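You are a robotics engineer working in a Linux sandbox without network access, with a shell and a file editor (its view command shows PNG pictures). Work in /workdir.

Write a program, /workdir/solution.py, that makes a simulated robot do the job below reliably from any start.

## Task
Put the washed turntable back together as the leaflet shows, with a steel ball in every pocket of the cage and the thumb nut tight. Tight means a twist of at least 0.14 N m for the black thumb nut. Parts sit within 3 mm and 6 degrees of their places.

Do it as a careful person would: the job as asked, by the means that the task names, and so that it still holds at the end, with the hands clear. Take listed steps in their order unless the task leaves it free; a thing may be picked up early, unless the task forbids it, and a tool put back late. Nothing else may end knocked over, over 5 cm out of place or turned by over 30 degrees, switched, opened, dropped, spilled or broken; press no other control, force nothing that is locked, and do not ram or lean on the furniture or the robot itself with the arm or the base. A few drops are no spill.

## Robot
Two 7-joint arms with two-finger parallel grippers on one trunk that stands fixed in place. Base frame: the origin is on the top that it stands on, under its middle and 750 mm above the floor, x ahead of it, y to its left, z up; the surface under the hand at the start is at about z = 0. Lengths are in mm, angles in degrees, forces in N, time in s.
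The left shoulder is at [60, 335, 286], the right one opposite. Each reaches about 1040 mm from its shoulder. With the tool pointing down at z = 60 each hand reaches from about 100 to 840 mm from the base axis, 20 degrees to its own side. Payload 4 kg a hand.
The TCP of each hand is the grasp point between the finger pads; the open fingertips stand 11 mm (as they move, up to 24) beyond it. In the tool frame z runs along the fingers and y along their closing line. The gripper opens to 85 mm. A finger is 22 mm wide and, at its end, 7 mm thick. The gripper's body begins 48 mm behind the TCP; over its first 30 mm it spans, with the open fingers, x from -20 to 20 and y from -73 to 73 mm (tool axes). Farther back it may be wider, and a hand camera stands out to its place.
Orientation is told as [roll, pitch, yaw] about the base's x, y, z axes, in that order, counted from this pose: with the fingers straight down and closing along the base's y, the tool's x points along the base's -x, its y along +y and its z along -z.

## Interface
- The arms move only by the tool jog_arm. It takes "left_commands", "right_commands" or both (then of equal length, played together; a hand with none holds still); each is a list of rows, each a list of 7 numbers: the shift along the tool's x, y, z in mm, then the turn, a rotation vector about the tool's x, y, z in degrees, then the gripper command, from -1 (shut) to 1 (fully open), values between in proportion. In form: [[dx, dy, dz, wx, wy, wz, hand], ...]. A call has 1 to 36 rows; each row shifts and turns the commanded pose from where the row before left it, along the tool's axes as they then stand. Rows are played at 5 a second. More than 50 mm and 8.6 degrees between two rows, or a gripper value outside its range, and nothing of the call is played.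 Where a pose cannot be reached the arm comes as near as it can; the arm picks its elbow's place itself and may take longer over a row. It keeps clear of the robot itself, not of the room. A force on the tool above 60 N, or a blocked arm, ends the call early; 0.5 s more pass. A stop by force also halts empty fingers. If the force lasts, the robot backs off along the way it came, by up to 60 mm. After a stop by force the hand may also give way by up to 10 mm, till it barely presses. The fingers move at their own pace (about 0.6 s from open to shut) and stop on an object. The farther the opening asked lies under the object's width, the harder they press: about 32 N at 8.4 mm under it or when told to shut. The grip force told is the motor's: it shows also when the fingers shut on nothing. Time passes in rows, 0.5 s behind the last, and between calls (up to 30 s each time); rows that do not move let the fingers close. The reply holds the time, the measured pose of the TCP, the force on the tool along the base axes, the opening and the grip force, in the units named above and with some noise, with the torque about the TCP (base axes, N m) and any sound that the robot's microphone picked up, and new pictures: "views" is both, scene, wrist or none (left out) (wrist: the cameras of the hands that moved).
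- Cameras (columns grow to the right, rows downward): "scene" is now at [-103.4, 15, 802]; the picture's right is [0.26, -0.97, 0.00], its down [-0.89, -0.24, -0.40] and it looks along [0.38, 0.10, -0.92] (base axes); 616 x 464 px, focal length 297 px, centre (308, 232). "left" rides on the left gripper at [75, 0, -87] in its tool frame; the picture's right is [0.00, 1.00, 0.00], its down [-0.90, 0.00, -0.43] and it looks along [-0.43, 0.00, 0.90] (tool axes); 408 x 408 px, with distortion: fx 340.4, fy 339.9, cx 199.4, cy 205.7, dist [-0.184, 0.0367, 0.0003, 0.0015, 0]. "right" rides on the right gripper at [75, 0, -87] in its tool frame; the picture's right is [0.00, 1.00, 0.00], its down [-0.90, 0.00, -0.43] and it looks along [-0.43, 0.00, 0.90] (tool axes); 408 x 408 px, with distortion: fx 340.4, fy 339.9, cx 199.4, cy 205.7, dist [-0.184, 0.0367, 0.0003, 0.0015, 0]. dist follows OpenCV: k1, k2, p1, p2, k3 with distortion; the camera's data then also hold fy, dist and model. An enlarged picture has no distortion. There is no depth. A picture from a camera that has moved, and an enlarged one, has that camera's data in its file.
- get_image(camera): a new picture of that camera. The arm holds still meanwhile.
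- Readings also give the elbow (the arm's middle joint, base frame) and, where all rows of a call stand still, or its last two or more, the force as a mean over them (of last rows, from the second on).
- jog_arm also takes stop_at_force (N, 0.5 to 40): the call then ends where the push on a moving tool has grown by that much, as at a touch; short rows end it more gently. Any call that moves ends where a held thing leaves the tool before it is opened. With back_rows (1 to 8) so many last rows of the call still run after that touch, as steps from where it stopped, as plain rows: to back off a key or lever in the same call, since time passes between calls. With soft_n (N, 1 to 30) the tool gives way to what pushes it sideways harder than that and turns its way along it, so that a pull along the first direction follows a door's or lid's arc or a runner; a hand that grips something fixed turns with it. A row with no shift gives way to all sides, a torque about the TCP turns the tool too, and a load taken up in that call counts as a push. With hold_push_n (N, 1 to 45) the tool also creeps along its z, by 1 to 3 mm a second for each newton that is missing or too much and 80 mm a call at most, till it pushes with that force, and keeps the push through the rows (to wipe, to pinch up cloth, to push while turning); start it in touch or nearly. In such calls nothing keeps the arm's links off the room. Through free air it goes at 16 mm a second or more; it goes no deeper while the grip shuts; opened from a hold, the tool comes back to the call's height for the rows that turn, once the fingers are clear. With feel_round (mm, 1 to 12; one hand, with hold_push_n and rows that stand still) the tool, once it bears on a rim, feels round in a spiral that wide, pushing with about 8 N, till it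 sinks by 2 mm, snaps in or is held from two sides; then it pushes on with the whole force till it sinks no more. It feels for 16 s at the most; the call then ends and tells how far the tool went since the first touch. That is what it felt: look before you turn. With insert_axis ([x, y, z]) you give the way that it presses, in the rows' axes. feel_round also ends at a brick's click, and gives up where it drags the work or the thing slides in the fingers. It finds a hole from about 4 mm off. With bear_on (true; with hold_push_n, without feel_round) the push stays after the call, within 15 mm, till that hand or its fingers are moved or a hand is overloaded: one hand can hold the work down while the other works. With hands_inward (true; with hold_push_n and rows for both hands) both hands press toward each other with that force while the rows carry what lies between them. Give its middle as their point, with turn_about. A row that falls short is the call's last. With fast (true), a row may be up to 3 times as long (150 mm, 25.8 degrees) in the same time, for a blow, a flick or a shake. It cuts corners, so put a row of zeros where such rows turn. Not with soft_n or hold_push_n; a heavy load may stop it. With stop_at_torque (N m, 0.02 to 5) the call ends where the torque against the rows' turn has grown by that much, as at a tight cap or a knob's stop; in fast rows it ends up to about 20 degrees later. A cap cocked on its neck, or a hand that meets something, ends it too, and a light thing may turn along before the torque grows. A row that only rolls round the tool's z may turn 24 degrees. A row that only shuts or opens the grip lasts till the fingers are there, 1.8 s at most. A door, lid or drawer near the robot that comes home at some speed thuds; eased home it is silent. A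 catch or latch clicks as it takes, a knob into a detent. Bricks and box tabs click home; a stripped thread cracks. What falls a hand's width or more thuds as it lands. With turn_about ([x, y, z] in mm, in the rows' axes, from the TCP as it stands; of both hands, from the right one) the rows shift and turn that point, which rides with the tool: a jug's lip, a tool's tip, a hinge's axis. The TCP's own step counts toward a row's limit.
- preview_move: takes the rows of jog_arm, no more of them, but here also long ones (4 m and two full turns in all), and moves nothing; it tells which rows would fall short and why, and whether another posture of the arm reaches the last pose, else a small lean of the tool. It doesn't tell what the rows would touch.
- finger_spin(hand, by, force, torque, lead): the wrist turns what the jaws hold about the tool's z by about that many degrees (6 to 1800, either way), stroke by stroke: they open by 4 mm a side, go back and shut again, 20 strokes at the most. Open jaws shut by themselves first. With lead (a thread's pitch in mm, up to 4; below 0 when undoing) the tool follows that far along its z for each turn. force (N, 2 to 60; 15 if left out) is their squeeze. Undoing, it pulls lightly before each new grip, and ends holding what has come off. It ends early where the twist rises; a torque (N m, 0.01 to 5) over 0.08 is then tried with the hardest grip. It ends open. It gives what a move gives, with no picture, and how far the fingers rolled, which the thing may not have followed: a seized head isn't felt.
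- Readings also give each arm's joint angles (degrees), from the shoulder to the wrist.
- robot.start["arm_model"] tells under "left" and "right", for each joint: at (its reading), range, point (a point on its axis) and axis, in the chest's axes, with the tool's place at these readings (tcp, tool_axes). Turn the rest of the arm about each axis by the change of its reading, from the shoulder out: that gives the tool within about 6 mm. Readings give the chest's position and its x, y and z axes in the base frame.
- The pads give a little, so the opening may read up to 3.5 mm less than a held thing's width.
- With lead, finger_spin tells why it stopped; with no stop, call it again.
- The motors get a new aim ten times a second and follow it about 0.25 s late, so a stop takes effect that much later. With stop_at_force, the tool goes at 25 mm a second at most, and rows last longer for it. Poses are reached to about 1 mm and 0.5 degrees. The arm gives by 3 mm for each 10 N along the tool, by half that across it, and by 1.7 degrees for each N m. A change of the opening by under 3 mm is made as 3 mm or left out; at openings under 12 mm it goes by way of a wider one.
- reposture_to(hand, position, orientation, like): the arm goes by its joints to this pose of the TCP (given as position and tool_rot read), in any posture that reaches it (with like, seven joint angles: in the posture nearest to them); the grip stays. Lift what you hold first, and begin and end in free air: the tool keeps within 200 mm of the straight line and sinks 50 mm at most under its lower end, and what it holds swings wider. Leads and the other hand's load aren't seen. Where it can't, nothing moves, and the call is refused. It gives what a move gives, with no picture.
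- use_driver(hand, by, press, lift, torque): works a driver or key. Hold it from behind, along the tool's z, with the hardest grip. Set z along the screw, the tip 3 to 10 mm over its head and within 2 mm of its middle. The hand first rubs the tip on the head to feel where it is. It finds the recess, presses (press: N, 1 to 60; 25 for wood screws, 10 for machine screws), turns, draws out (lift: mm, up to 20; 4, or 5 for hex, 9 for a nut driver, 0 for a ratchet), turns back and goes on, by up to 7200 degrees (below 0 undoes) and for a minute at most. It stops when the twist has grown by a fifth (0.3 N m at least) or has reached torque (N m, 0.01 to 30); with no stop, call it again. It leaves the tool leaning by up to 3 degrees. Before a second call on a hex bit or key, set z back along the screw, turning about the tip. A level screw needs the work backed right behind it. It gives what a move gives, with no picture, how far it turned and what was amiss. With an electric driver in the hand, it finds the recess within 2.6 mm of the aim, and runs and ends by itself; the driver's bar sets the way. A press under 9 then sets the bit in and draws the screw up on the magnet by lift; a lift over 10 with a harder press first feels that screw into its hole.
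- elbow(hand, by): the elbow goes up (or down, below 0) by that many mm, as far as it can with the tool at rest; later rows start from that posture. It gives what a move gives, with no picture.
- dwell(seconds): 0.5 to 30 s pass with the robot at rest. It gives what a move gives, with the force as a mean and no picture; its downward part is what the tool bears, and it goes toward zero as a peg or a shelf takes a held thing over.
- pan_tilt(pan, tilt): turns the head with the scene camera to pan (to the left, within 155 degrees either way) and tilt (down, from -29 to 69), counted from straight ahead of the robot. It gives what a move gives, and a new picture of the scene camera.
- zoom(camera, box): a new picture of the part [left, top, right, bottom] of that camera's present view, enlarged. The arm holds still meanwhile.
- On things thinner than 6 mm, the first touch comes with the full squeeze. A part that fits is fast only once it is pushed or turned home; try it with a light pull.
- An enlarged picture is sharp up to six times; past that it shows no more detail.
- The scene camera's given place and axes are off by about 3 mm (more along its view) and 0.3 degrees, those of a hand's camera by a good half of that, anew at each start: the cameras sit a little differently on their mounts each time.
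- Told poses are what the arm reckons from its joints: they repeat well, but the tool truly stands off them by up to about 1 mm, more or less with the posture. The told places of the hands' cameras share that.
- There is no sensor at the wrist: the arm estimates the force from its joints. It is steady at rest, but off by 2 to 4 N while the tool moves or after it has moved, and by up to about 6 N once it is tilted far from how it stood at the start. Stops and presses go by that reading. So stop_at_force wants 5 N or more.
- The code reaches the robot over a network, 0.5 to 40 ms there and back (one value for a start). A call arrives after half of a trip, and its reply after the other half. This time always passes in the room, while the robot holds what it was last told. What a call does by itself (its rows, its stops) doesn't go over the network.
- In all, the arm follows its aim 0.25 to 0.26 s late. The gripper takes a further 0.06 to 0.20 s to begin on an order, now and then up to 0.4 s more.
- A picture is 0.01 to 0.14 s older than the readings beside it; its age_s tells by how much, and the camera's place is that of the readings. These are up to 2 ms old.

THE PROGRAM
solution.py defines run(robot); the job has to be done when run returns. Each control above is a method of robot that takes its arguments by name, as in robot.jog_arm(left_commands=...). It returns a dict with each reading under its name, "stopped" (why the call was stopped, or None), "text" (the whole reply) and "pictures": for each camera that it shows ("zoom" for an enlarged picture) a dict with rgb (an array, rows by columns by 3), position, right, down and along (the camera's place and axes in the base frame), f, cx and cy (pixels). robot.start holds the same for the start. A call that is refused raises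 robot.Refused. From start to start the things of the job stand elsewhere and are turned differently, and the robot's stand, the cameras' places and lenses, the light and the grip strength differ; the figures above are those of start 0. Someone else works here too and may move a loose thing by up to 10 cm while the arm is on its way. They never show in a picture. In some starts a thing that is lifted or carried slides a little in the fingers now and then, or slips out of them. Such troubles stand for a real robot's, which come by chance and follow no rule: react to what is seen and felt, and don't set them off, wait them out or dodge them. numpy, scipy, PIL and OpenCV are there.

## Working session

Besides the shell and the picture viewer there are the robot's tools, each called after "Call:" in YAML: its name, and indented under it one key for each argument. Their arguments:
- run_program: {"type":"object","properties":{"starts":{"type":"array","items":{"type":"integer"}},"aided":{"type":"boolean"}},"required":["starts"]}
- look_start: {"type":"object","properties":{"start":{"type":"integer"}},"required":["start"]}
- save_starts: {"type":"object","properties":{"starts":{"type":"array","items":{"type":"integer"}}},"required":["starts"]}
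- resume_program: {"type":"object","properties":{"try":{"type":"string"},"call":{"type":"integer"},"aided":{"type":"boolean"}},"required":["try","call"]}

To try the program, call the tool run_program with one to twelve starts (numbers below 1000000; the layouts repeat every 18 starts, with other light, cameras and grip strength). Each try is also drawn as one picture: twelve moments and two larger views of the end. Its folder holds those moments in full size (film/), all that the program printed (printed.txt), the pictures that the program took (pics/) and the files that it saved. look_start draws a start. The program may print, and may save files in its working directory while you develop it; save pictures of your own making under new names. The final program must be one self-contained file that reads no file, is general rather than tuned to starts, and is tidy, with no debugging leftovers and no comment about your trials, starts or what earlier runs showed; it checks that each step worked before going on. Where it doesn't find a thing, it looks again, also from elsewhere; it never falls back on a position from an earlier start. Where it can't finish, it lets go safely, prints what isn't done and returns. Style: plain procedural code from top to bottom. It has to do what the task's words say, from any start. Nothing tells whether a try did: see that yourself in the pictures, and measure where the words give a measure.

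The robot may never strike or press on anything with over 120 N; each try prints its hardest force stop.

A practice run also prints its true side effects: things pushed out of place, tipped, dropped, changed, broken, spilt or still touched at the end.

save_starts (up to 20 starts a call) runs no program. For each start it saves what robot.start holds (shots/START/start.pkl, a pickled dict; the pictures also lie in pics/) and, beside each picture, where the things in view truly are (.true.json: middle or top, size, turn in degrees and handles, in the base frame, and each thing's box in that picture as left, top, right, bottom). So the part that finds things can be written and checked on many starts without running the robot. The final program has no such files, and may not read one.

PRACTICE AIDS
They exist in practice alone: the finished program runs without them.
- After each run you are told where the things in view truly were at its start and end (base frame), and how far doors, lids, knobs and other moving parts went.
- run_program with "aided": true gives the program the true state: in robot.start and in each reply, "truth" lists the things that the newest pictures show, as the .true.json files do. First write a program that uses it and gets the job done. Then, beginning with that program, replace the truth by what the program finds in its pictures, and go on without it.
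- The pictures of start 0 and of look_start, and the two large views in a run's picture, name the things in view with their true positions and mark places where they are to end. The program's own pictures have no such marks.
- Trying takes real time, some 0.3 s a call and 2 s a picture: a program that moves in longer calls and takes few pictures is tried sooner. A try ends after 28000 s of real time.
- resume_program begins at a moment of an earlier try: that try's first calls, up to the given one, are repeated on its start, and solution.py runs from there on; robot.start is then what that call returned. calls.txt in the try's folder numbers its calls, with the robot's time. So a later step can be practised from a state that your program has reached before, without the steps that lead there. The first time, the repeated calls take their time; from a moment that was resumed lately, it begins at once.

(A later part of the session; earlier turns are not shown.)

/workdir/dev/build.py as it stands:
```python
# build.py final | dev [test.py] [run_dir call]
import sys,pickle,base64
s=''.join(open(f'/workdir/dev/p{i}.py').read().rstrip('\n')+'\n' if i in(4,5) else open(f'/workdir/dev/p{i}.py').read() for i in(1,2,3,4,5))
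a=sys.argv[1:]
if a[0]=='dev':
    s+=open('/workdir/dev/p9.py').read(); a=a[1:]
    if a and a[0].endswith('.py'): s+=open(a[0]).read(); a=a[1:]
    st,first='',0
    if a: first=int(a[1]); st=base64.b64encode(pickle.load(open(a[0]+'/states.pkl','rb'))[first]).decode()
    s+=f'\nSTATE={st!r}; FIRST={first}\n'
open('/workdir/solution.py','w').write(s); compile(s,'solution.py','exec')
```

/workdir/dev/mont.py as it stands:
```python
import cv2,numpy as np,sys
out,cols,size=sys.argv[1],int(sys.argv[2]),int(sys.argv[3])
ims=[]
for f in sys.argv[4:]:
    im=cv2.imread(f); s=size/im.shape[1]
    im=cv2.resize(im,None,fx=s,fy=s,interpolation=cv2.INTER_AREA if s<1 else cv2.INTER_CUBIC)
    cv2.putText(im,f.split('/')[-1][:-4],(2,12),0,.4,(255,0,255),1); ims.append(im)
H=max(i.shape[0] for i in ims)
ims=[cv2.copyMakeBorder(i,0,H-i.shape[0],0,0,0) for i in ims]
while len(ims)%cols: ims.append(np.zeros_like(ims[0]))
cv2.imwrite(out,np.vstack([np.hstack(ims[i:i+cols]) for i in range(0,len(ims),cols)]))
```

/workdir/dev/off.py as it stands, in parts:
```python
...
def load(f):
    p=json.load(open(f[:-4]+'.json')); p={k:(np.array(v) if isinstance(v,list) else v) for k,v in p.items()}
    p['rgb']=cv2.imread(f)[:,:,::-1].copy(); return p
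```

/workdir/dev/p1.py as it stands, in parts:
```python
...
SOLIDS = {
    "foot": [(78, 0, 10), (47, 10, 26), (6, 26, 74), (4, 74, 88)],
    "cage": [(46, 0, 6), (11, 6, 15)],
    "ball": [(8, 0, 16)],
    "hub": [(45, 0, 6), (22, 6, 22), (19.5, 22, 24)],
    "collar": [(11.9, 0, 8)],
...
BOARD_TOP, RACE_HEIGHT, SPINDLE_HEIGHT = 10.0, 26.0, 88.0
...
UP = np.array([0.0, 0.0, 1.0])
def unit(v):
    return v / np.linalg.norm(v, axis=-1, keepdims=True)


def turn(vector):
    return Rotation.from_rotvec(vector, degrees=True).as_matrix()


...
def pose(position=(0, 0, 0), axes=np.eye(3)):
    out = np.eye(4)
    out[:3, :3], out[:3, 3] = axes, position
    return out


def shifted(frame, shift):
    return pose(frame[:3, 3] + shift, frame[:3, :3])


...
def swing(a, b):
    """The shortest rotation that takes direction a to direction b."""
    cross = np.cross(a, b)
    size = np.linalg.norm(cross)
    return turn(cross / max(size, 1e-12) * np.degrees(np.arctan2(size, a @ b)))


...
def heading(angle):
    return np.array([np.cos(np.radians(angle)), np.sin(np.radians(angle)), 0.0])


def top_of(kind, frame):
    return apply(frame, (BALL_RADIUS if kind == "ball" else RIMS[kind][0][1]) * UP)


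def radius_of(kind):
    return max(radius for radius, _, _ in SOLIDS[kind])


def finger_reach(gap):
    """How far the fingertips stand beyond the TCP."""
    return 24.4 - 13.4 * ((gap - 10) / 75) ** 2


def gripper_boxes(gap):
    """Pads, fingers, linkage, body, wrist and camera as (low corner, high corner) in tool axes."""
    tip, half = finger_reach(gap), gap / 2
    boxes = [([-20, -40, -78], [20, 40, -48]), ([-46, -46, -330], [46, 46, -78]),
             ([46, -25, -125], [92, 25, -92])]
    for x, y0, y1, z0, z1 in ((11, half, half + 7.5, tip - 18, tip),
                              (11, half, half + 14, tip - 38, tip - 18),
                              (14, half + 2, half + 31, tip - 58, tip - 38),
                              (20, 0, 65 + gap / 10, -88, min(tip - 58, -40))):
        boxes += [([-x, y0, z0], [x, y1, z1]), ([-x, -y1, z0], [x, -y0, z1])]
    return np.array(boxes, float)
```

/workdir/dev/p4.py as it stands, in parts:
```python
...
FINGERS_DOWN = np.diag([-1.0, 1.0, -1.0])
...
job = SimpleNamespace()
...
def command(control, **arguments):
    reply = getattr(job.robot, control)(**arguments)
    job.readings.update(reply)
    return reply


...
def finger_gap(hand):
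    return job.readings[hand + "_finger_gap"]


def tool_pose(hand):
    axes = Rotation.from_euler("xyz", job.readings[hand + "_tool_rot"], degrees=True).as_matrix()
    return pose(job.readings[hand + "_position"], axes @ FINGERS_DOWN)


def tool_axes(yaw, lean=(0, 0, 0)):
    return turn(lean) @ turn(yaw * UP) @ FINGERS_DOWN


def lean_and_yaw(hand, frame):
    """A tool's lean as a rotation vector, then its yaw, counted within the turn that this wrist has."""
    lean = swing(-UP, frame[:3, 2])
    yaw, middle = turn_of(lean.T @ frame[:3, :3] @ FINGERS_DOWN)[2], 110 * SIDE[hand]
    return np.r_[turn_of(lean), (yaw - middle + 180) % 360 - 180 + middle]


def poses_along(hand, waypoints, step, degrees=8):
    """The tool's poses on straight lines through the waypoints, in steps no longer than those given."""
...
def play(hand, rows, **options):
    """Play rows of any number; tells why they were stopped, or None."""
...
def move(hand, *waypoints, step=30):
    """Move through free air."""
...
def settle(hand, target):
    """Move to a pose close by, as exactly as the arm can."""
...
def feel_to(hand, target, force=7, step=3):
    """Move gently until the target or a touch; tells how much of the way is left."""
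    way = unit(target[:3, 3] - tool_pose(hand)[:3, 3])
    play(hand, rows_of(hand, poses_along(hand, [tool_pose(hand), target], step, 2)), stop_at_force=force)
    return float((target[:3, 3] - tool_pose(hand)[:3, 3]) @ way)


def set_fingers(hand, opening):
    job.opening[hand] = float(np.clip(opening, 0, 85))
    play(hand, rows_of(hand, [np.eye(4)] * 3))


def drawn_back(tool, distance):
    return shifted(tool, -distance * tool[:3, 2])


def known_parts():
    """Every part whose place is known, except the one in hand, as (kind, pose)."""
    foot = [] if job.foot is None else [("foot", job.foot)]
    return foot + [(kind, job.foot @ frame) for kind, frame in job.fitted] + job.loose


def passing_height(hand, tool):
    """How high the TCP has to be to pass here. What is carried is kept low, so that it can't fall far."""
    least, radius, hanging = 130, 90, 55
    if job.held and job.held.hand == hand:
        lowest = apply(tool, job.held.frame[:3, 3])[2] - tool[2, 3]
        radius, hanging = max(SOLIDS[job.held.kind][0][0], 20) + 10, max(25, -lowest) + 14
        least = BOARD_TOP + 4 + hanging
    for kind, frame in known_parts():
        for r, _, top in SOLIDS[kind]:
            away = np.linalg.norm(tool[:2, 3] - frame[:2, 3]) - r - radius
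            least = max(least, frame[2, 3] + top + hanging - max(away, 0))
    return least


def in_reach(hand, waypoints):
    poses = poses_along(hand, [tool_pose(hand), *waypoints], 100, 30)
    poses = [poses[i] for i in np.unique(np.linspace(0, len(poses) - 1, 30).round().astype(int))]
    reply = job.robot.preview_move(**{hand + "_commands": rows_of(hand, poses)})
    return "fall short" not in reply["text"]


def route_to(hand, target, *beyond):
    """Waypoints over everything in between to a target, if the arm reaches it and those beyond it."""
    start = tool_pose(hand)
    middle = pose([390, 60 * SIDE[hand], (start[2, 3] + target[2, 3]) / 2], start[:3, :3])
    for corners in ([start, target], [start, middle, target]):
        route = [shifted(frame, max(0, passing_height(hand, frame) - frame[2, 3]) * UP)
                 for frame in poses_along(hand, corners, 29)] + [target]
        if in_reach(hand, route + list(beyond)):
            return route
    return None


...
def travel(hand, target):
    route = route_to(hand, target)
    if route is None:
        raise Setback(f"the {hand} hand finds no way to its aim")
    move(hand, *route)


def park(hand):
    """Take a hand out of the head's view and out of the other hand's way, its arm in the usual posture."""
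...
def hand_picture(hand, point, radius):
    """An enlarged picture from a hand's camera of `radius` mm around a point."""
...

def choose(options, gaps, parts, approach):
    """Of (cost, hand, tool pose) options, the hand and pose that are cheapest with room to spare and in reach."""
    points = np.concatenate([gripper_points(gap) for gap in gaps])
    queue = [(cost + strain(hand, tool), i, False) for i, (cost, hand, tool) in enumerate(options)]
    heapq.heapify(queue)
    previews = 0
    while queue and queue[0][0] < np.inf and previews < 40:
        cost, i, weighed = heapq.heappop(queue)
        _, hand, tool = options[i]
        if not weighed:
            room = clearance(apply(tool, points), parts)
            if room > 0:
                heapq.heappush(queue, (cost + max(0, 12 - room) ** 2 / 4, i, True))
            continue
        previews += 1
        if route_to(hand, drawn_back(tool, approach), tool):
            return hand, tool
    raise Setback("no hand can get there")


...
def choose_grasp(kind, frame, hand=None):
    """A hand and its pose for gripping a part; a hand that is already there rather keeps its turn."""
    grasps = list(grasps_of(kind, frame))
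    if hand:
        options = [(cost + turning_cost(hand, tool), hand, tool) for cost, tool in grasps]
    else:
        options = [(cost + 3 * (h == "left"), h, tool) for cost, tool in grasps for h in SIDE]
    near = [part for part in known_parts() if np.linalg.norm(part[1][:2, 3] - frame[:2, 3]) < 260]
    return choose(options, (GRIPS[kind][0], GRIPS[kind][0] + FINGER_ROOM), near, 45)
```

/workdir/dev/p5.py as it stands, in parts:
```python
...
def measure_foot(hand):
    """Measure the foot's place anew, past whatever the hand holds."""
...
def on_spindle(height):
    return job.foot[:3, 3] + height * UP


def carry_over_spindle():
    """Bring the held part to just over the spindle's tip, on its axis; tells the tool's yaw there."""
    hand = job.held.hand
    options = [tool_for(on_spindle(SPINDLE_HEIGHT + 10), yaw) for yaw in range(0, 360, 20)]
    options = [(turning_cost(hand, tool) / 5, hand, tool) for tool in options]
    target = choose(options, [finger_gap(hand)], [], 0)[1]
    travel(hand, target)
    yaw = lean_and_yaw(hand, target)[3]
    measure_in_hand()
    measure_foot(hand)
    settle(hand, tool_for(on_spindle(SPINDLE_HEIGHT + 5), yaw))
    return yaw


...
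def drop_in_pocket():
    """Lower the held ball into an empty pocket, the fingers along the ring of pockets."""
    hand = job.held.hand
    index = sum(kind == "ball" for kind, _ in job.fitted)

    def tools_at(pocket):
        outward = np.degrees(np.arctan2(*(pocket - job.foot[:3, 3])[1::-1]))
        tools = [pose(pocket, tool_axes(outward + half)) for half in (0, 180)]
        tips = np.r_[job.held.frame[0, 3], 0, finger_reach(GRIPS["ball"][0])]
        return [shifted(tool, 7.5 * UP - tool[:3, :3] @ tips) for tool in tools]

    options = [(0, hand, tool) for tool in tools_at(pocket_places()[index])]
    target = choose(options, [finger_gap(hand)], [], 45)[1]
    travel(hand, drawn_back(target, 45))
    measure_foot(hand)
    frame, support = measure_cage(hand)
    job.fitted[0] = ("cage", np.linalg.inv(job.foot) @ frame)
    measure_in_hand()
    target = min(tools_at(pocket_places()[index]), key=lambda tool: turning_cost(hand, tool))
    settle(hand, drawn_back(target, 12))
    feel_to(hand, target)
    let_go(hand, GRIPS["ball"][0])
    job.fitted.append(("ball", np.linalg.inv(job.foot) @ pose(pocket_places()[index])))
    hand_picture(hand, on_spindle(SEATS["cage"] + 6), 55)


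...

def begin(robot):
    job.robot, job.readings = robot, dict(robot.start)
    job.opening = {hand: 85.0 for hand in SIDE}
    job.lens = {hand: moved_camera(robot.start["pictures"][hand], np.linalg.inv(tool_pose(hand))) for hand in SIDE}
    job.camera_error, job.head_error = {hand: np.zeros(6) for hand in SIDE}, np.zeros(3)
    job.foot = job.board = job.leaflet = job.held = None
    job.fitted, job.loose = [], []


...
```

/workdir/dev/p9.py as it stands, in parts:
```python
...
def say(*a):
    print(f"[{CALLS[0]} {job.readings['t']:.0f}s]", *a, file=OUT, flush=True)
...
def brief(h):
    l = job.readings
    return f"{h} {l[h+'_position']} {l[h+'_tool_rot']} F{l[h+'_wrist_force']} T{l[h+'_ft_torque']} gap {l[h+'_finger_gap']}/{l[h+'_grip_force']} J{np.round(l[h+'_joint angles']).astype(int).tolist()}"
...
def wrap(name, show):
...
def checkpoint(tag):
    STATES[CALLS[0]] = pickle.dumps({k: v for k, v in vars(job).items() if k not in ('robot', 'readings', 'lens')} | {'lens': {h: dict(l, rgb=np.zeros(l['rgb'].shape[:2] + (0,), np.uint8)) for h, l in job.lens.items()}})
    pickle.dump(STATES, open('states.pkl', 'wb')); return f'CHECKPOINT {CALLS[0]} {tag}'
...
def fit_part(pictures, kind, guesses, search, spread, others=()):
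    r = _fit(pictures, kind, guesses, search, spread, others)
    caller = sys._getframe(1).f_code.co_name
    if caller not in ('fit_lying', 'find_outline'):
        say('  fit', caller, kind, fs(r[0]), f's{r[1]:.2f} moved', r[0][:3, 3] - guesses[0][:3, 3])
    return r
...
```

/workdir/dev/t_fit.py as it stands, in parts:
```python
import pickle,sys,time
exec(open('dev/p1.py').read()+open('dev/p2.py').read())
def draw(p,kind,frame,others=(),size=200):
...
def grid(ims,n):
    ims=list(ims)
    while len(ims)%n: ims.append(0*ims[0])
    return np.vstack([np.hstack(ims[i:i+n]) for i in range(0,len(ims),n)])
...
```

Call:
resume_program:
  try: "012_start15"
  call: 390

```text
start 15: the program ran to its end; ended at 517 s after 11 calls; force stops 0; side effects: none; picture: runs/013_start15/film.png
truly, at the start (base frame, mm): turntable foot middle [346.0, 49.0, 54.0], turned -90.0 degrees; yellow ball cage middle [198.0, 289.0, 17.0], turned 54.0 degrees; steel ball middle [276.0, -200.0, 18.0], turned 29.0 degrees; steel ball middle [435.0, -288.0, 18.0], turned -70.0 degrees; steel ball middle [187.0, -68.0, 18.0], turned -12.0 degrees; steel ball middle [505.0, -192.0, 18.0], turned -114.0 degrees; steel ball middle [357.0, -287.0, 18.0], turned -170.0 degrees; turntable hub middle [411.0, -111.0, 22.0], turned -90.0 degrees; brass collar middle [324.0, -170.0, 14.0], turned 177.0 degrees; white turntable plate middle [391.0, 405.0, 37.0], turned 88.0 degrees; black thumb nut middle [452.0, -238.0, 17.0], turned -95.0 degrees; turntable leaflet middle [620.0, 30.0, 133.0], turned -90.0 degrees; turntable ware board middle [346.0, 49.0, 6.0], turned -90.0 degrees
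truly, at the end (base frame, mm): turntable foot middle [346.0, 49.0, 54.0], turned -90.0 degrees; yellow ball cage middle [346.0, 49.0, 43.0], turned 88.0 degrees; turntable hub middle [346.0, 48.0, 64.0], turned -86.0 degrees; brass collar middle [346.0, 48.0, 80.0], turned -178.0 degrees; white turntable plate middle [391.0, 405.0, 37.0], turned 88.0 degrees; black thumb nut middle [346.0, 49.0, 92.0], turned -88.0 degrees; turntable ware board middle [346.0, 49.0, 6.0], turned -90.0 degrees; turntable leaflet middle [620.0, 30.0, 133.0], turned -90.0 degrees
```

```bash
cd /workdir && cut -c1-600 runs/013_start15/trace.txt
```

```text
[391 337s]     jog_arm STOP stopped in row 6 (right hand): the force on the tool changed by as much as was asked; the commanded pose now lies on the row's line, as far along as the tool got | stopped in row 6 (right hand): the force on the tool changed by as much as was asked; the commanded pose now lies on the row's line, as far along as the tool got
[391 339s] feel_to left 4.5 err [-0.1  0.   4.5] right [345.5, 48.9, 118.3] [0.4, -0.9, -40.2] F[0.0, -2.2, 1.6] T[0.4, 0.09, -0.03] gap 28.8/33.4 J[19, 50, -60, 96, 48, 64, 46]
[392 339s]     finger_spin STOP None | fingers rolled: 1020.0 strokes: 6
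[392 405s] right [344.6, 48.3, 115.5] [-0.5, -0.1, 19.7] F[2.0, -1.7, 1.1] T[0.48, 0.27, -0.14] gap 43.6/0.1 J[88, 46, 59, 98, -43, 62, -176] {'stopped': None, 't': 404.8, 'fingers rolled': 1020.0, 'strokes': 6, 'pictures': {}}
[394 405s]     finger_spin STOP None | fingers rolled: 900.0 strokes: 6
[394 478s] right [346.9, 49.5, 113.1] [-0.4, -0.3, 19.5] F[0.0, -0.4, 2.5] T[0.4, 0.14, -0.04] gap 42.4/0.0 J[88, 46, 59, 98, -44, 62, -176] {'stopped': None, 't': 478.1, 'fingers rolled': 900.0, 'strokes': 6, 'pictures': {}}
[396 478s]     finger_spin STOP the twist at the wrist rose to the torque asked for | fingers rolled: 209.0 strokes: 4 stopped: the twist at the wrist rose to the torque asked for
[396 515s] right [345.8, 48.9, 112.4] [0.7, 0.1, -156.9] F[0.1, -3.3, 1.2] T[0.65, -0.05, -0.14] gap 42.4/0.0 J[56, 35, 4, 97, -2, 49, -28] {'stopped': 'the twist at the wrist rose to the torque asked for', 't': 515.3, 'fingers rolled': 209.0, 'strokes': 4, 'pictures': {}}
[400 517s]   fit measure_foot foot [346.4  49.   10. ] t0.0 s0.95 moved [ 0.1 -0.3 -0. ]
[401 517s] CHECKPOINT 401 end
```

```bash
cd /workdir && cat > dev/x2.py <<'E'
def test(robot):
    begin(robot); h='right'
    t=pose(on_spindle(74+26.1),tool_axes(-100))
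    job.opening[h]=42; move(h,drawn_back(t,30)); settle(h,t)
    set_fingers(h,0); say(brief(h))
    def roll(d,n):
        out=[]
        for i in range(n):
            play(h,[[0,0,0,0,0,d,-1]]+[[0,0,0,0,0,0,-1]]*2)
            out.append(f"{job.readings[h+'_tool_rot'][2]}:{job.readings[h+'_ft_torque'][2]}")
        say(' '.join(out))
    roll(1,14); measure_foot(h)
    roll(-1,30)
    set_fingers(h,45); move(h,shifted(tool_pose(h),40*UP)); roll(1,5); roll(-1,5)
E
python3 dev/build.py dev dev/x2.py runs/013_start15 401
```

```text
(no output)
```

Call:
resume_program:
  try: "013_start15"
  call: 401

```text
start 15: the program ran to its end; ended at 587 s after 63 calls; force stops 0; side effects: none; picture: runs/014_start15/film.png
truly, at the start (base frame, mm): turntable foot middle [346.0, 49.0, 54.0], turned -90.0 degrees; yellow ball cage middle [198.0, 289.0, 17.0], turned 54.0 degrees; steel ball middle [276.0, -200.0, 18.0], turned 29.0 degrees; steel ball middle [435.0, -288.0, 18.0], turned -70.0 degrees; steel ball middle [187.0, -68.0, 18.0], turned -12.0 degrees; steel ball middle [505.0, -192.0, 18.0], turned -114.0 degrees; steel ball middle [357.0, -287.0, 18.0], turned -170.0 degrees; turntable hub middle [411.0, -111.0, 22.0], turned -90.0 degrees; brass collar middle [324.0, -170.0, 14.0], turned 177.0 degrees; white turntable plate middle [391.0, 405.0, 37.0], turned 88.0 degrees; black thumb nut middle [452.0, -238.0, 17.0], turned -95.0 degrees; turntable leaflet middle [620.0, 30.0, 133.0], turned -90.0 degrees; turntable ware board middle [346.0, 49.0, 6.0], turned -90.0 degrees
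truly, at the end (base frame, mm): turntable foot middle [346.0, 49.0, 54.0], turned -90.0 degrees; yellow ball cage middle [346.0, 49.0, 43.0], turned 88.0 degrees; turntable hub middle [346.0, 48.0, 64.0], turned -86.0 degrees; brass collar middle [346.0, 48.0, 80.0], turned -178.0 degrees; white turntable plate middle [391.0, 405.0, 37.0], turned 88.0 degrees; black thumb nut middle [346.0, 49.0, 92.0], turned -65.0 degrees; turntable ware board middle [346.0, 49.0, 6.0], turned -90.0 degrees; turntable leaflet middle [620.0, 30.0, 133.0], turned -90.0 degrees
```

```bash
cd /workdir && cut -c1-600 runs/014_start15/trace.txt
```

```text
[406 523s] settle err [-0.3 -0.5 -0.1]
[407 524s] right [345.9, 48.9, 110.1] [0.0, 0.2, -100.2] F[-1.3, -1.0, 1.4] T[0.34, 0.32, 0.1] gap 28.4/40.5 J[46, 36, -11, 97, 8, 48, 20]
[421 539s] -100.8:0.25 -101.6:0.17 -102.5:0.26 -103.3:0.34 -104.5:0.55 -105.3:0.3 -106.2:0.36 -107.4:0.35 -108.1:0.36 -109.5:0.24 -110.2:0.28 -111.5:0.28 -112.3:0.18 -113.6:0.28
[422 539s]   fit measure_foot foot [346.5  49.    9.9] t0.0 s0.95 moved [ 0.1 -0.  -0.1]
[452 573s] -113.3:-0.25 -112.8:-0.32 -111.8:-0.22 -110.5:-0.16 -109.5:-0.32 -108.4:-0.31 -107.8:-0.33 -106.7:-0.13 -105.7:-0.2 -104.7:-0.22 -103.5:-0.23 -102.9:-0.23 -101.5:-0.27 -100.7:-0.15 -99.5:-0.23 -98.2:-0.24 -97.5:-0.09 -96.5:-0.1 -95.2:-0.15 -94.4:-0.19 -93.4:-0.16 -92.3:-0.02 -91.4:-0.12 -90.6:-0.27 -89.3:-0.13 -88.4:-0.24 -87.5:-0.05 -86.3:-0.1 -85.4:-0.18 -84.4:-0.1
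[459 581s] -85.3:-0.09 -86.1:-0.04 -87.1:0.0 -88.0:-0.1 -89.0:-0.15
[464 587s] -88.1:-0.23 -87.1:-0.18 -86.1:-0.11 -85.1:-0.1 -84.3:0.01
```

```bash
cd /workdir && cat > dev/x2.py <<'E'
def test(robot):
    begin(robot); h='right'
    t=pose(on_spindle(74+26.1),tool_axes(-100))
    job.opening[h]=42; move(h,drawn_back(t,30)); settle(h,t)
    say([command('dwell',seconds=1)[h+'_ft_torque'][2] for i in range(6)])
    set_fingers(h,0); say(brief(h))
    say([command('dwell',seconds=1)[h+'_ft_torque'][2] for i in range(6)])
    def roll(d,n):
        out=[]
        for i in range(n):
            play(h,[[0,0,0,0,0,d,-1]]+[[0,0,0,0,0,0,-1]]*3)
            out.append(f"{job.readings[h+'_tool_rot'][2]:.0f}:{job.readings[h+'_ft_torque'][2]}")
        say(' '.join(out))
    roll(-5,12); roll(4,40); say(brief(h))
    set_fingers(h,45); move(h,shifted(tool_pose(h),40*UP))
E
python3 dev/build.py dev dev/x2.py runs/013_start15 401
```

```text
(no output)
```

Call:
resume_program:
  try: "013_start15"
  call: 401

```text
start 15: the program ran to its end; ended at 613 s after 70 calls; force stops 0; side effects: none; picture: runs/015_start15/film.png
truly, at the start (base frame, mm): turntable foot middle [346.0, 49.0, 54.0], turned -90.0 degrees; yellow ball cage middle [198.0, 289.0, 17.0], turned 54.0 degrees; steel ball middle [276.0, -200.0, 18.0], turned 29.0 degrees; steel ball middle [435.0, -288.0, 18.0], turned -70.0 degrees; steel ball middle [187.0, -68.0, 18.0], turned -12.0 degrees; steel ball middle [505.0, -192.0, 18.0], turned -114.0 degrees; steel ball middle [357.0, -287.0, 18.0], turned -170.0 degrees; turntable hub middle [411.0, -111.0, 22.0], turned -90.0 degrees; brass collar middle [324.0, -170.0, 14.0], turned 177.0 degrees; white turntable plate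 middle [391.0, 405.0, 37.0], turned 88.0 degrees; black thumb nut middle [452.0, -238.0, 17.0], turned -95.0 degrees; turntable leaflet middle [620.0, 30.0, 133.0], turned -90.0 degrees; turntable ware board middle [346.0, 49.0, 6.0], turned -90.0 degrees
truly, at the end (base frame, mm): turntable foot middle [347.0, 49.0, 54.0], turned -91.0 degrees; yellow ball cage middle [346.0, 49.0, 43.0], turned 88.0 degrees; turntable hub middle [346.0, 48.0, 64.0], turned -86.0 degrees; brass collar middle [347.0, 48.0, 80.0], turned -179.0 degrees; white turntable plate middle [391.0, 405.0, 37.0], turned 88.0 degrees; black thumb nut middle [347.0, 49.0, 92.0], turned -91.0 degrees; turntable ware board middle [346.0, 49.0, 6.0], turned -90.0 degrees; turntable leaflet middle [620.0, 30.0, 133.0], turned -90.0 degrees
```

```bash
cd /workdir && cut -c1-600 runs/015_start15/trace.txt
```

```text
[404 521s] settle err [ 0.1  0.2 -0.1]
[410 530s] [0.04, 0.05, 0.03, 0.03, 0.03, 0.03]
[411 532s] right [346.0, 49.3, 110.1] [0.0, 0.2, -99.7] F[-0.8, -0.9, 3.7] T[0.33, 0.26, 0.06] gap 28.4/41.1 J[46, 36, -11, 97, 8, 48, 20]
[417 541s] [0.06, 0.04, 0.06, 0.05, 0.06, 0.06]
[429 557s] -95:-0.27 -90:-0.26 -85:-0.11 -80:-0.11 -75:-0.11 -70:-0.12 -65:-0.19 -60:-0.14 -55:0.05 -50:-0.09 -45:-0.16 -40:-0.06
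[469 611s] -44:-0.1 -48:-0.14 -52:0.02 -56:-0.14 -60:0.08 -64:-0.01 -68:0.0 -72:-0.01 -76:-0.13 -80:-0.05 -84:-0.12 -88:-0.01 -91:0.17 -95:0.14 -100:0.12 -103:0.21 -107:0.5 -111:0.35 -115:0.34 -120:0.14 -123:0.46 -127:0.34 -131:0.42 -135:0.39 -139:0.27 -143:0.16 -147:0.33 -151:0.36 -155:0.51 -159:0.25 -163:0.2 -167:0.33 -171:0.33 -175:0.51 -179:0.41 177:0.18 172:0.23 169:0.16 165:0.2 161:0.23
[469 611s] right [346.7, 48.7, 110.7] [0.0, 0.1, 161.1] F[-0.9, -1.6, 0.7] T[0.32, 0.04, 0.23] gap 28.8/41.3 J[63, 35, 16, 98, -12, 49, -61]
```

```bash
cd /workdir && python3 - <<'E'
s=open('dev/p1.py').read()
s=s.replace('''                              (20, 0, 65 + gap / 10, -88, min(tip - 58, -40))):''','''                              (20, 0, 53 + gap / 4, -64, min(tip - 58, -40)),
                              (20, 0, 65 + gap / 10, -88, -64)):''')
open('dev/p1.py','w').write(s)
s=open('dev/p4.py').read()
a=s.index('def passing_height'); b=s.index('def in_reach')
s=s[:a]+'''def rise_to_pass(hand, tool):
    """How far a pose has to be raised to pass over all things. Loads are kept low, so that they can't fall far."""
    probes = [(drawn_back(tool, back)[:3, 3], 75, 80) for back in (70, 160, 250, 330)]  # place, radius, headroom
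    if job.held and job.held.hand == hand:
        probes.append(((tool @ job.held.frame)[:3, 3], max(radius_of(job.held.kind), 20) + 10, 14))
        rise = 0
    else:
        probes.append((tool[:3, 3], 90, 55))
        rise = max(0, 130 - tool[2, 3])
    for place, radius, headroom in probes:
        rise = max(rise, BOARD_TOP + 4 + headroom - place[2])
        for kind, frame in known_parts():
            for r, _, top in SOLIDS[kind]:
                away = np.linalg.norm(place[:2] - frame[:2, 3]) - r - radius
                rise = max(rise, frame[2, 3] + top + headroom - max(away, 0) - place[2])
    return rise


'''+s[b:]
s=s.replace('''        route = [shifted(frame, max(0, passing_height(hand, frame) - frame[2, 3]) * UP)
                 for frame in poses_along(hand, corners, 29)] + [target]
''','''        route = [shifted(tool, rise_to_pass(hand, tool) * UP) for tool in poses_along(hand, corners, 29)] + [target]
''')
s=s.replace('''def choose(options, gaps, parts, approach):
    """Of (cost, hand, tool pose) options, the hand and pose that are cheapest with room to spare and in reach."""''','''def choose(options, gaps, parts, run_up):
    """Of (cost, hand, tool pose) options, the cheapest with room to spare that is in reach after its run-up."""''').replace('route_to(hand, drawn_back(tool, approach), tool)','route_to(hand, run_up(tool), tool)').replace('near, 45)','near, lambda tool: drawn_back(tool, 45))')
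open('dev/p4.py','w').write(s)
s=open('dev/p5.py').read()
s=s.replace('[finger_gap(hand)], [], 0)','[finger_gap(hand)], [], lambda tool: tool)').replace('[finger_gap(hand)], [], 45)','[finger_gap(hand)], [], lambda tool: drawn_back(tool, 45))')
s=s.replace('def begin(robot):','''PINCH_DEPTH, PINCH_SLOPE, PINCH_OPENING, RIM_HEIGHT = 30, 16, 30, 50.3


def level_back(tool, distance):
    return shifted(tool, -distance * unit(tool[:3, 2] * [1, 1, 0]))


def pinches_of(frame):
    """Ways to take the plate by its rim, one finger over and one under it, from a little above level."""
    for azimuth, up in product(range(0, 360, 10), (1, -1)):
        along = heading(azimuth) * np.cos(np.radians(PINCH_SLOPE)) - UP * np.sin(np.radians(PINCH_SLOPE))
        across = unit(np.cross(UP * up, along))
        middle = frame[:3, 3] + RIM_HEIGHT * UP - (radius_of("plate") - PINCH_DEPTH / 2) * heading(azimuth)
        yield pose(middle - (finger_reach(10) - PINCH_DEPTH / 2) * along, np.c_[across, np.cross(along, across), along])


def levelled(tool):
    return pose(tool[:3, 3], swing(tool[:3, 2], unit(tool[:3, 2] * [1, 1, 0])) @ tool[:3, :3])


def pick_plate():
    frame = job.loose.pop()[1]
    park("right")
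    axes = tool_axes(30)
    travel("left", pose(frame[:3, 3] + axes @ [35, 0, -230], axes))
    picture = hand_picture("left", top_of("plate", frame), 115)
    frame, support = fit_part([picture], "plate", [frame], 14, (20, 20, 0.3, 0.1, 0.1, 0.01))
    parts = known_parts()
    job.loose.append(("plate", frame))
    park("left")
    hand, grasp = choose([(0, h, tool) for h in job.plate_hands for tool in pinches_of(frame)], [PINCH_OPENING], parts,
                         lambda tool: level_back(tool, 55))
    job.opening[hand] = PINCH_OPENING
    travel(hand, level_back(grasp, 55))
    job.loose.pop()
    settle(hand, level_back(grasp, 45))
    hand_picture(hand, frame[:3, 3] + 30 * UP, 150)
    feel_to(hand, grasp)
    hand_picture(hand, frame[:3, 3] + 30 * UP, 150)
    set_fingers(hand, 0)
    hand_picture(hand, frame[:3, 3] + 30 * UP, 150)
    level = levelled(tool_pose(hand))
    job.held = SimpleNamespace(hand=hand, kind="plate", frame=np.linalg.inv(level) @ frame)
    move(hand, *poses_along(hand, [tool_pose(hand), shifted(level, 35 * UP)], 4, 2)[1:])
    hand_picture(hand, (tool_pose(hand) @ job.held.frame)[:3, 3] + 30 * UP, 150)


def begin(robot):''')
open('dev/p5.py','w').write(s)
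E
cat > dev/x2.py <<'E'
wrap('set_fingers', lambda r,h,o: brief(h))
def test(robot):
    begin(robot); job.held=None; job.fitted.append(('nut',pose(74.6*UP))); job.opening['right']=45
    job.plate_hands=['left']
    pick_plate(); say(command('dwell',seconds=1) and brief(job.held.hand))
E
python3 dev/build.py dev dev/x2.py runs/013_start15 401
```

```text
(no output)
```

Call:
resume_program:
  try: "013_start15"
  call: 401

```text
start 15: the program ran to its end; ended at 544 s after 22 calls; force stops 0; side effects: tt plate is still touched; picture: runs/016_start15/film.png
truly, at the start (base frame, mm): turntable foot middle [346.0, 49.0, 54.0], turned -90.0 degrees; yellow ball cage middle [198.0, 289.0, 17.0], turned 54.0 degrees; steel ball middle [276.0, -200.0, 18.0], turned 29.0 degrees; steel ball middle [435.0, -288.0, 18.0], turned -70.0 degrees; steel ball middle [187.0, -68.0, 18.0], turned -12.0 degrees; steel ball middle [505.0, -192.0, 18.0], turned -114.0 degrees; steel ball middle [357.0, -287.0, 18.0], turned -170.0 degrees; turntable hub middle [411.0, -111.0, 22.0], turned -90.0 degrees; brass collar middle [324.0, -170.0, 14.0], turned 177.0 degrees; white turntable plate middle [391.0, 405.0, 37.0], turned 88.0 degrees; black thumb nut middle [452.0, -238.0, 17.0], turned -95.0 degrees; turntable leaflet middle [620.0, 30.0, 133.0], turned -90.0 degrees; turntable ware board middle [346.0, 49.0, 6.0], turned -90.0 degrees
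truly, at the end (base frame, mm): turntable foot middle [346.0, 49.0, 54.0], turned -90.0 degrees; yellow ball cage middle [346.0, 49.0, 43.0], turned 88.0 degrees; turntable hub middle [346.0, 48.0, 64.0], turned -86.0 degrees; white turntable plate middle [392.0, 403.0, 73.0], turned 88.0 degrees; black thumb nut middle [346.0, 49.0, 92.0], turned -88.0 degrees; turntable ware board middle [346.0, 49.0, 6.0], turned -90.0 degrees
```

```bash
cd /workdir && cut -c1-250 runs/016_start15/trace.txt | tail -30; ls runs/016_start15/pics | grep png
```

```text
[406 524s]   fit pick_plate plate [390.6 404.5  10.2] t0.0 s0.99 moved [-0.6 -0.7  0.2]
[409 527s] choose left [336.6 468.9  63.1] [-56.7 -47.6   0.   40. ]
[415 535s] settle err [ 0.1 -0.6  0.3]
[417 538s] feel_to left -0.4 err [ 0.6 -0.  -0.1] left [337.2, 468.9, 63.0] [-74.1, -0.1, 40.2] F[-0.3, 2.2, -1.2] T[-0.2, -0.37, -0.08] gap 29.6/0.1 J[-123, 110, -79, 114, 41, 58, 171]
[419 540s] set_fingers left [337.6, 468.4, 65.4] [-75.8, -0.2, 40.2] F[0.5, 0.9, 3.7] T[-0.62, -0.89, -0.07] gap 14.8/40.7 J[-124, 111, -79, 114, 40, 58, 172]
[422 542s] pick_plate CHECKPOINT 422 pick_plate()
[423 544s] left [338.2, 468.4, 97.3] [-88.4, -0.3, 40.1] F[0.7, 0.6, -4.6] T[0.24, -0.14, -0.24] gap 10.0/40.9 J[-126, 120, -82, 110, 34, 65, 176]
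444_zoom.png
449_zoom.png
459_zoom.png
461_zoom.png
463_zoom.png
465_zoom.png
```

```bash
cd /workdir && python3 - <<'E'
import cv2
f=cv2.imread('runs/016_start15/film.png'); cv2.imwrite('tmp/end.png',f[600:,:640])
E
python3 dev/mont.py tmp/m.png 3 460 runs/016_start15/pics/4{49,59,61,63,65}_zoom.png tmp/end.png
```

```text
(no output)
```

View /workdir/tmp/m.png

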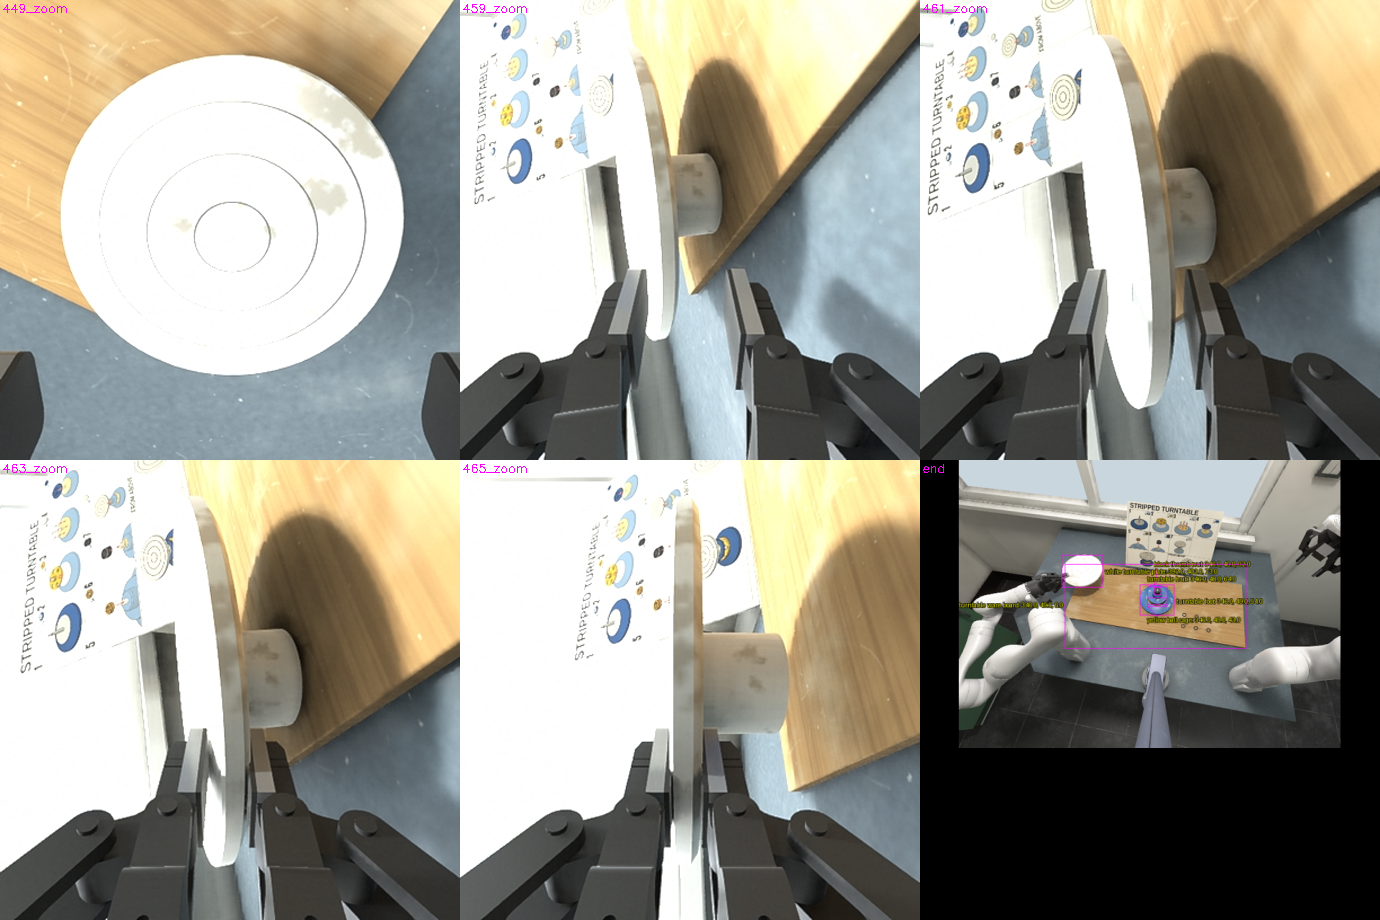

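```bash
cd /workdir && cat > dev/x2.py <<'E'
wrap('set_fingers', lambda r,h,o: brief(h))
_play=play
def play(hand,rows,**o):
    out=[]
    for i in range(0,len(rows),6):
        r=_play(hand,rows[i:i+6],**o); out.append(str(np.round(job.readings[hand+'_elbow']).astype(int)))
        if r: break
    say(hand,tool_pose(hand)[:3,3],'elbow',' '.join(out)); return r
def test(robot):
    begin(robot); job.held=None; job.fitted.append(('nut',pose(74.6*UP))); job.opening['right']=45
    job.plate_hands=['right']
    pick_plate(); say(command('dwell',seconds=1) and brief(job.held.hand)); h='right'
    for yaw in (-30,0,20):
        t=pose((0,0,0),turn(yaw*UP)@turn([90,0,0])@FINGERS_DOWN)
        t=shifted(t,on_spindle(SPINDLE_HEIGHT+10)-t[:3,:3]@job.held.frame[:3,3])
        say(yaw,t[:3,3],lean_and_yaw(h,t),bool(route_to(h,t,shifted(t,-50*UP))))
        if yaw==0: T=t
    travel(h,T); say(brief(h)); say(checkpoint('over'))
    hand_picture(h,on_spindle(100),150)
E
python3 dev/build.py dev dev/x2.py runs/013_start15 401
```

```text
(no output)
```

Call:
resume_program:
  try: "013_start15"
  call: 401

```text
start 15: the program ran to its end; ended at 561 s after 44 calls; force stops 0; side effects: tt plate is still touched; picture: runs/017_start15/film.png
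truly, at the start (base frame, mm): turntable foot middle [346.0, 49.0, 54.0], turned -90.0 degrees; yellow ball cage middle [198.0, 289.0, 17.0], turned 54.0 degrees; steel ball middle [276.0, -200.0, 18.0], turned 29.0 degrees; steel ball middle [435.0, -288.0, 18.0], turned -70.0 degrees; steel ball middle [187.0, -68.0, 18.0], turned -12.0 degrees; steel ball middle [505.0, -192.0, 18.0], turned -114.0 degrees; steel ball middle [357.0, -287.0, 18.0], turned -170.0 degrees; turntable hub middle [411.0, -111.0, 22.0], turned -90.0 degrees; brass collar middle [324.0, -170.0, 14.0], turned 177.0 degrees; white turntable plate middle [391.0, 405.0, 37.0], turned 88.0 degrees; black thumb nut middle [452.0, -238.0, 17.0], turned -95.0 degrees; turntable leaflet middle [620.0, 30.0, 133.0], turned -90.0 degrees; turntable ware board middle [346.0, 49.0, 6.0], turned -90.0 degrees
truly, at the end (base frame, mm): turntable foot middle [346.0, 49.0, 54.0], turned -90.0 degrees; yellow ball cage middle [346.0, 49.0, 43.0], turned 88.0 degrees; turntable hub middle [346.0, 48.0, 64.0], turned -86.0 degrees; brass collar middle [346.0, 48.0, 80.0], turned -178.0 degrees; white turntable plate middle [347.0, 54.0, 145.0], turned 128.0 degrees; black thumb nut middle [346.0, 49.0, 92.0], turned -88.0 degrees; turntable ware board middle [346.0, 49.0, 6.0], turned -90.0 degrees; turntable leaflet middle [620.0, 30.0, 133.0], turned -90.0 degrees
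```

```bash
cd /workdir && cut -c1-250 runs/017_start15/trace.txt | tail -40
```

```text
[406 525s] right [ 328.8 -378.6  379.8] elbow [ 146 -264  692] [  54 -338  706] [  15 -346  704] [  15 -346  704]
[409 528s] left [360.6 387.1 240.1] elbow [ 61 356 706] [ 87 384 702]
[410 528s]   fit pick_plate plate [390.6 404.5  10.1] t0.0 s0.99 moved [-0.7 -0.8  0.1]
[413 532s] left [300.1 600.2 380.2] elbow [ 62 355 706] [ 64 392 702]
[414 532s] choose right [336.6 340.1  63. ] [ 56.7 -47.6   0.  -40. ]
[421 542s] right [300.  297.9  65. ] elbow [ -26 -365  696] [  11 -363  702] [ 162 -215  678] [193 -59 579] [176  27 477] [177  36 457]
[422 542s] right [307.3 305.6  62.4] elbow [178  38 452]
[423 543s] right [307.6 306.4  63.6] elbow [178  38 453]
[424 544s] right [307.7 305.2  62.2] elbow [181  36 455]
[425 544s] right [307.6 305.5  63.7] elbow [178  38 454]
[425 544s] settle err [-0.  -0.1  0.7]
[429 549s] right [336.4 340.2  62.7] elbow [182  37 452] [189  35 451] [191  35 449]
[429 549s] feel_to left 0.0 err [-0.2  0.1 -0.3] right [336.4, 340.2, 62.7] [73.9, -0.4, -40.2] F[-2.6, -3.6, 1.3] T[0.24, 0.04, -0.07] gap 30.4/0.0 J[71, 67, -12, 101, -30, -69, 106]
[431 550s] right [338.  342.2  69.1] elbow [190  36 447]
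[431 550s] set_fingers right [338.0, 342.2, 69.1] [75.7, -0.2, -40.3] F[0.2, -2.5, 5.9] T[0.83, -0.57, 0.14] gap 13.6/40.3 J[71, 68, -12, 101, -30, -70, 106]
[434 553s] right [337.  340.4  97.2] elbow [183  46 428] [178  53 415]
[435 553s] pick_plate CHECKPOINT 435 pick_plate()
[436 555s] right [337.3, 340.3, 97.1] [88.1, -0.3, -40.0] F[1.1, -1.8, -3.6] T[-0.05, 0.01, 0.28] gap 10.0/41.0 J[74, 72, -8, 101, -26, -85, 101]
[437 555s]    preview row 10: joint 4, 7 at its end (1 is at the shoulder); short by 30.0 mm and 
[438 555s]    preview row 10: joint 4, 6 at its end (1 is at the shoulder); short by 18.0 mm and 
[438 555s] -30 [306.1 -21.8 167. ] [ 77.9 -45.    0.  -30. ] False
[439 555s] 0 [346.9 -32.5 167. ] [90.  0.  0.  0.] True
[440 555s] 20 [374.7 -27.4 167. ] [84.6 30.8  0.  20. ] True
[444 560s] right [346.8 -32.2 167. ] elbow [218   4 488] [326 -72 485] [ 439 -301  466]
[444 560s] right [346.8, -32.2, 167.0] [89.7, 0.0, -0.2] F[-0.5, -0.2, -0.7] T[-0.39, 0.06, 0.01] gap 10.0/40.8 J[5, 64, 10, 133, 91, -98, 107]
[444 560s] CHECKPOINT 444 over
```

```bash
cd /workdir
cat > dev/t_pock.py <<'E'
import sys,pickle; sys.path.insert(0,'dev')
from t_fit import *
L=pickle.load(open(sys.argv[1]+'/log.pkl','rb')); ims=[]
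for n,who,p,parts,held in L:
    if who in sys.argv[2:]:
        p=dict(p,rgb=cv2.imdecode(p['rgb'],1)); ims.append(cv2.resize(p['rgb'][:,:,::-1],(300,300),interpolation=cv2.INTER_AREA))
cv2.imwrite('tmp/m.png',grid(ims[:18],6))
E
python3 dev/t_pock.py runs/012_start15 drop_in_pocket measure_cage
```

```text
(no output)
```

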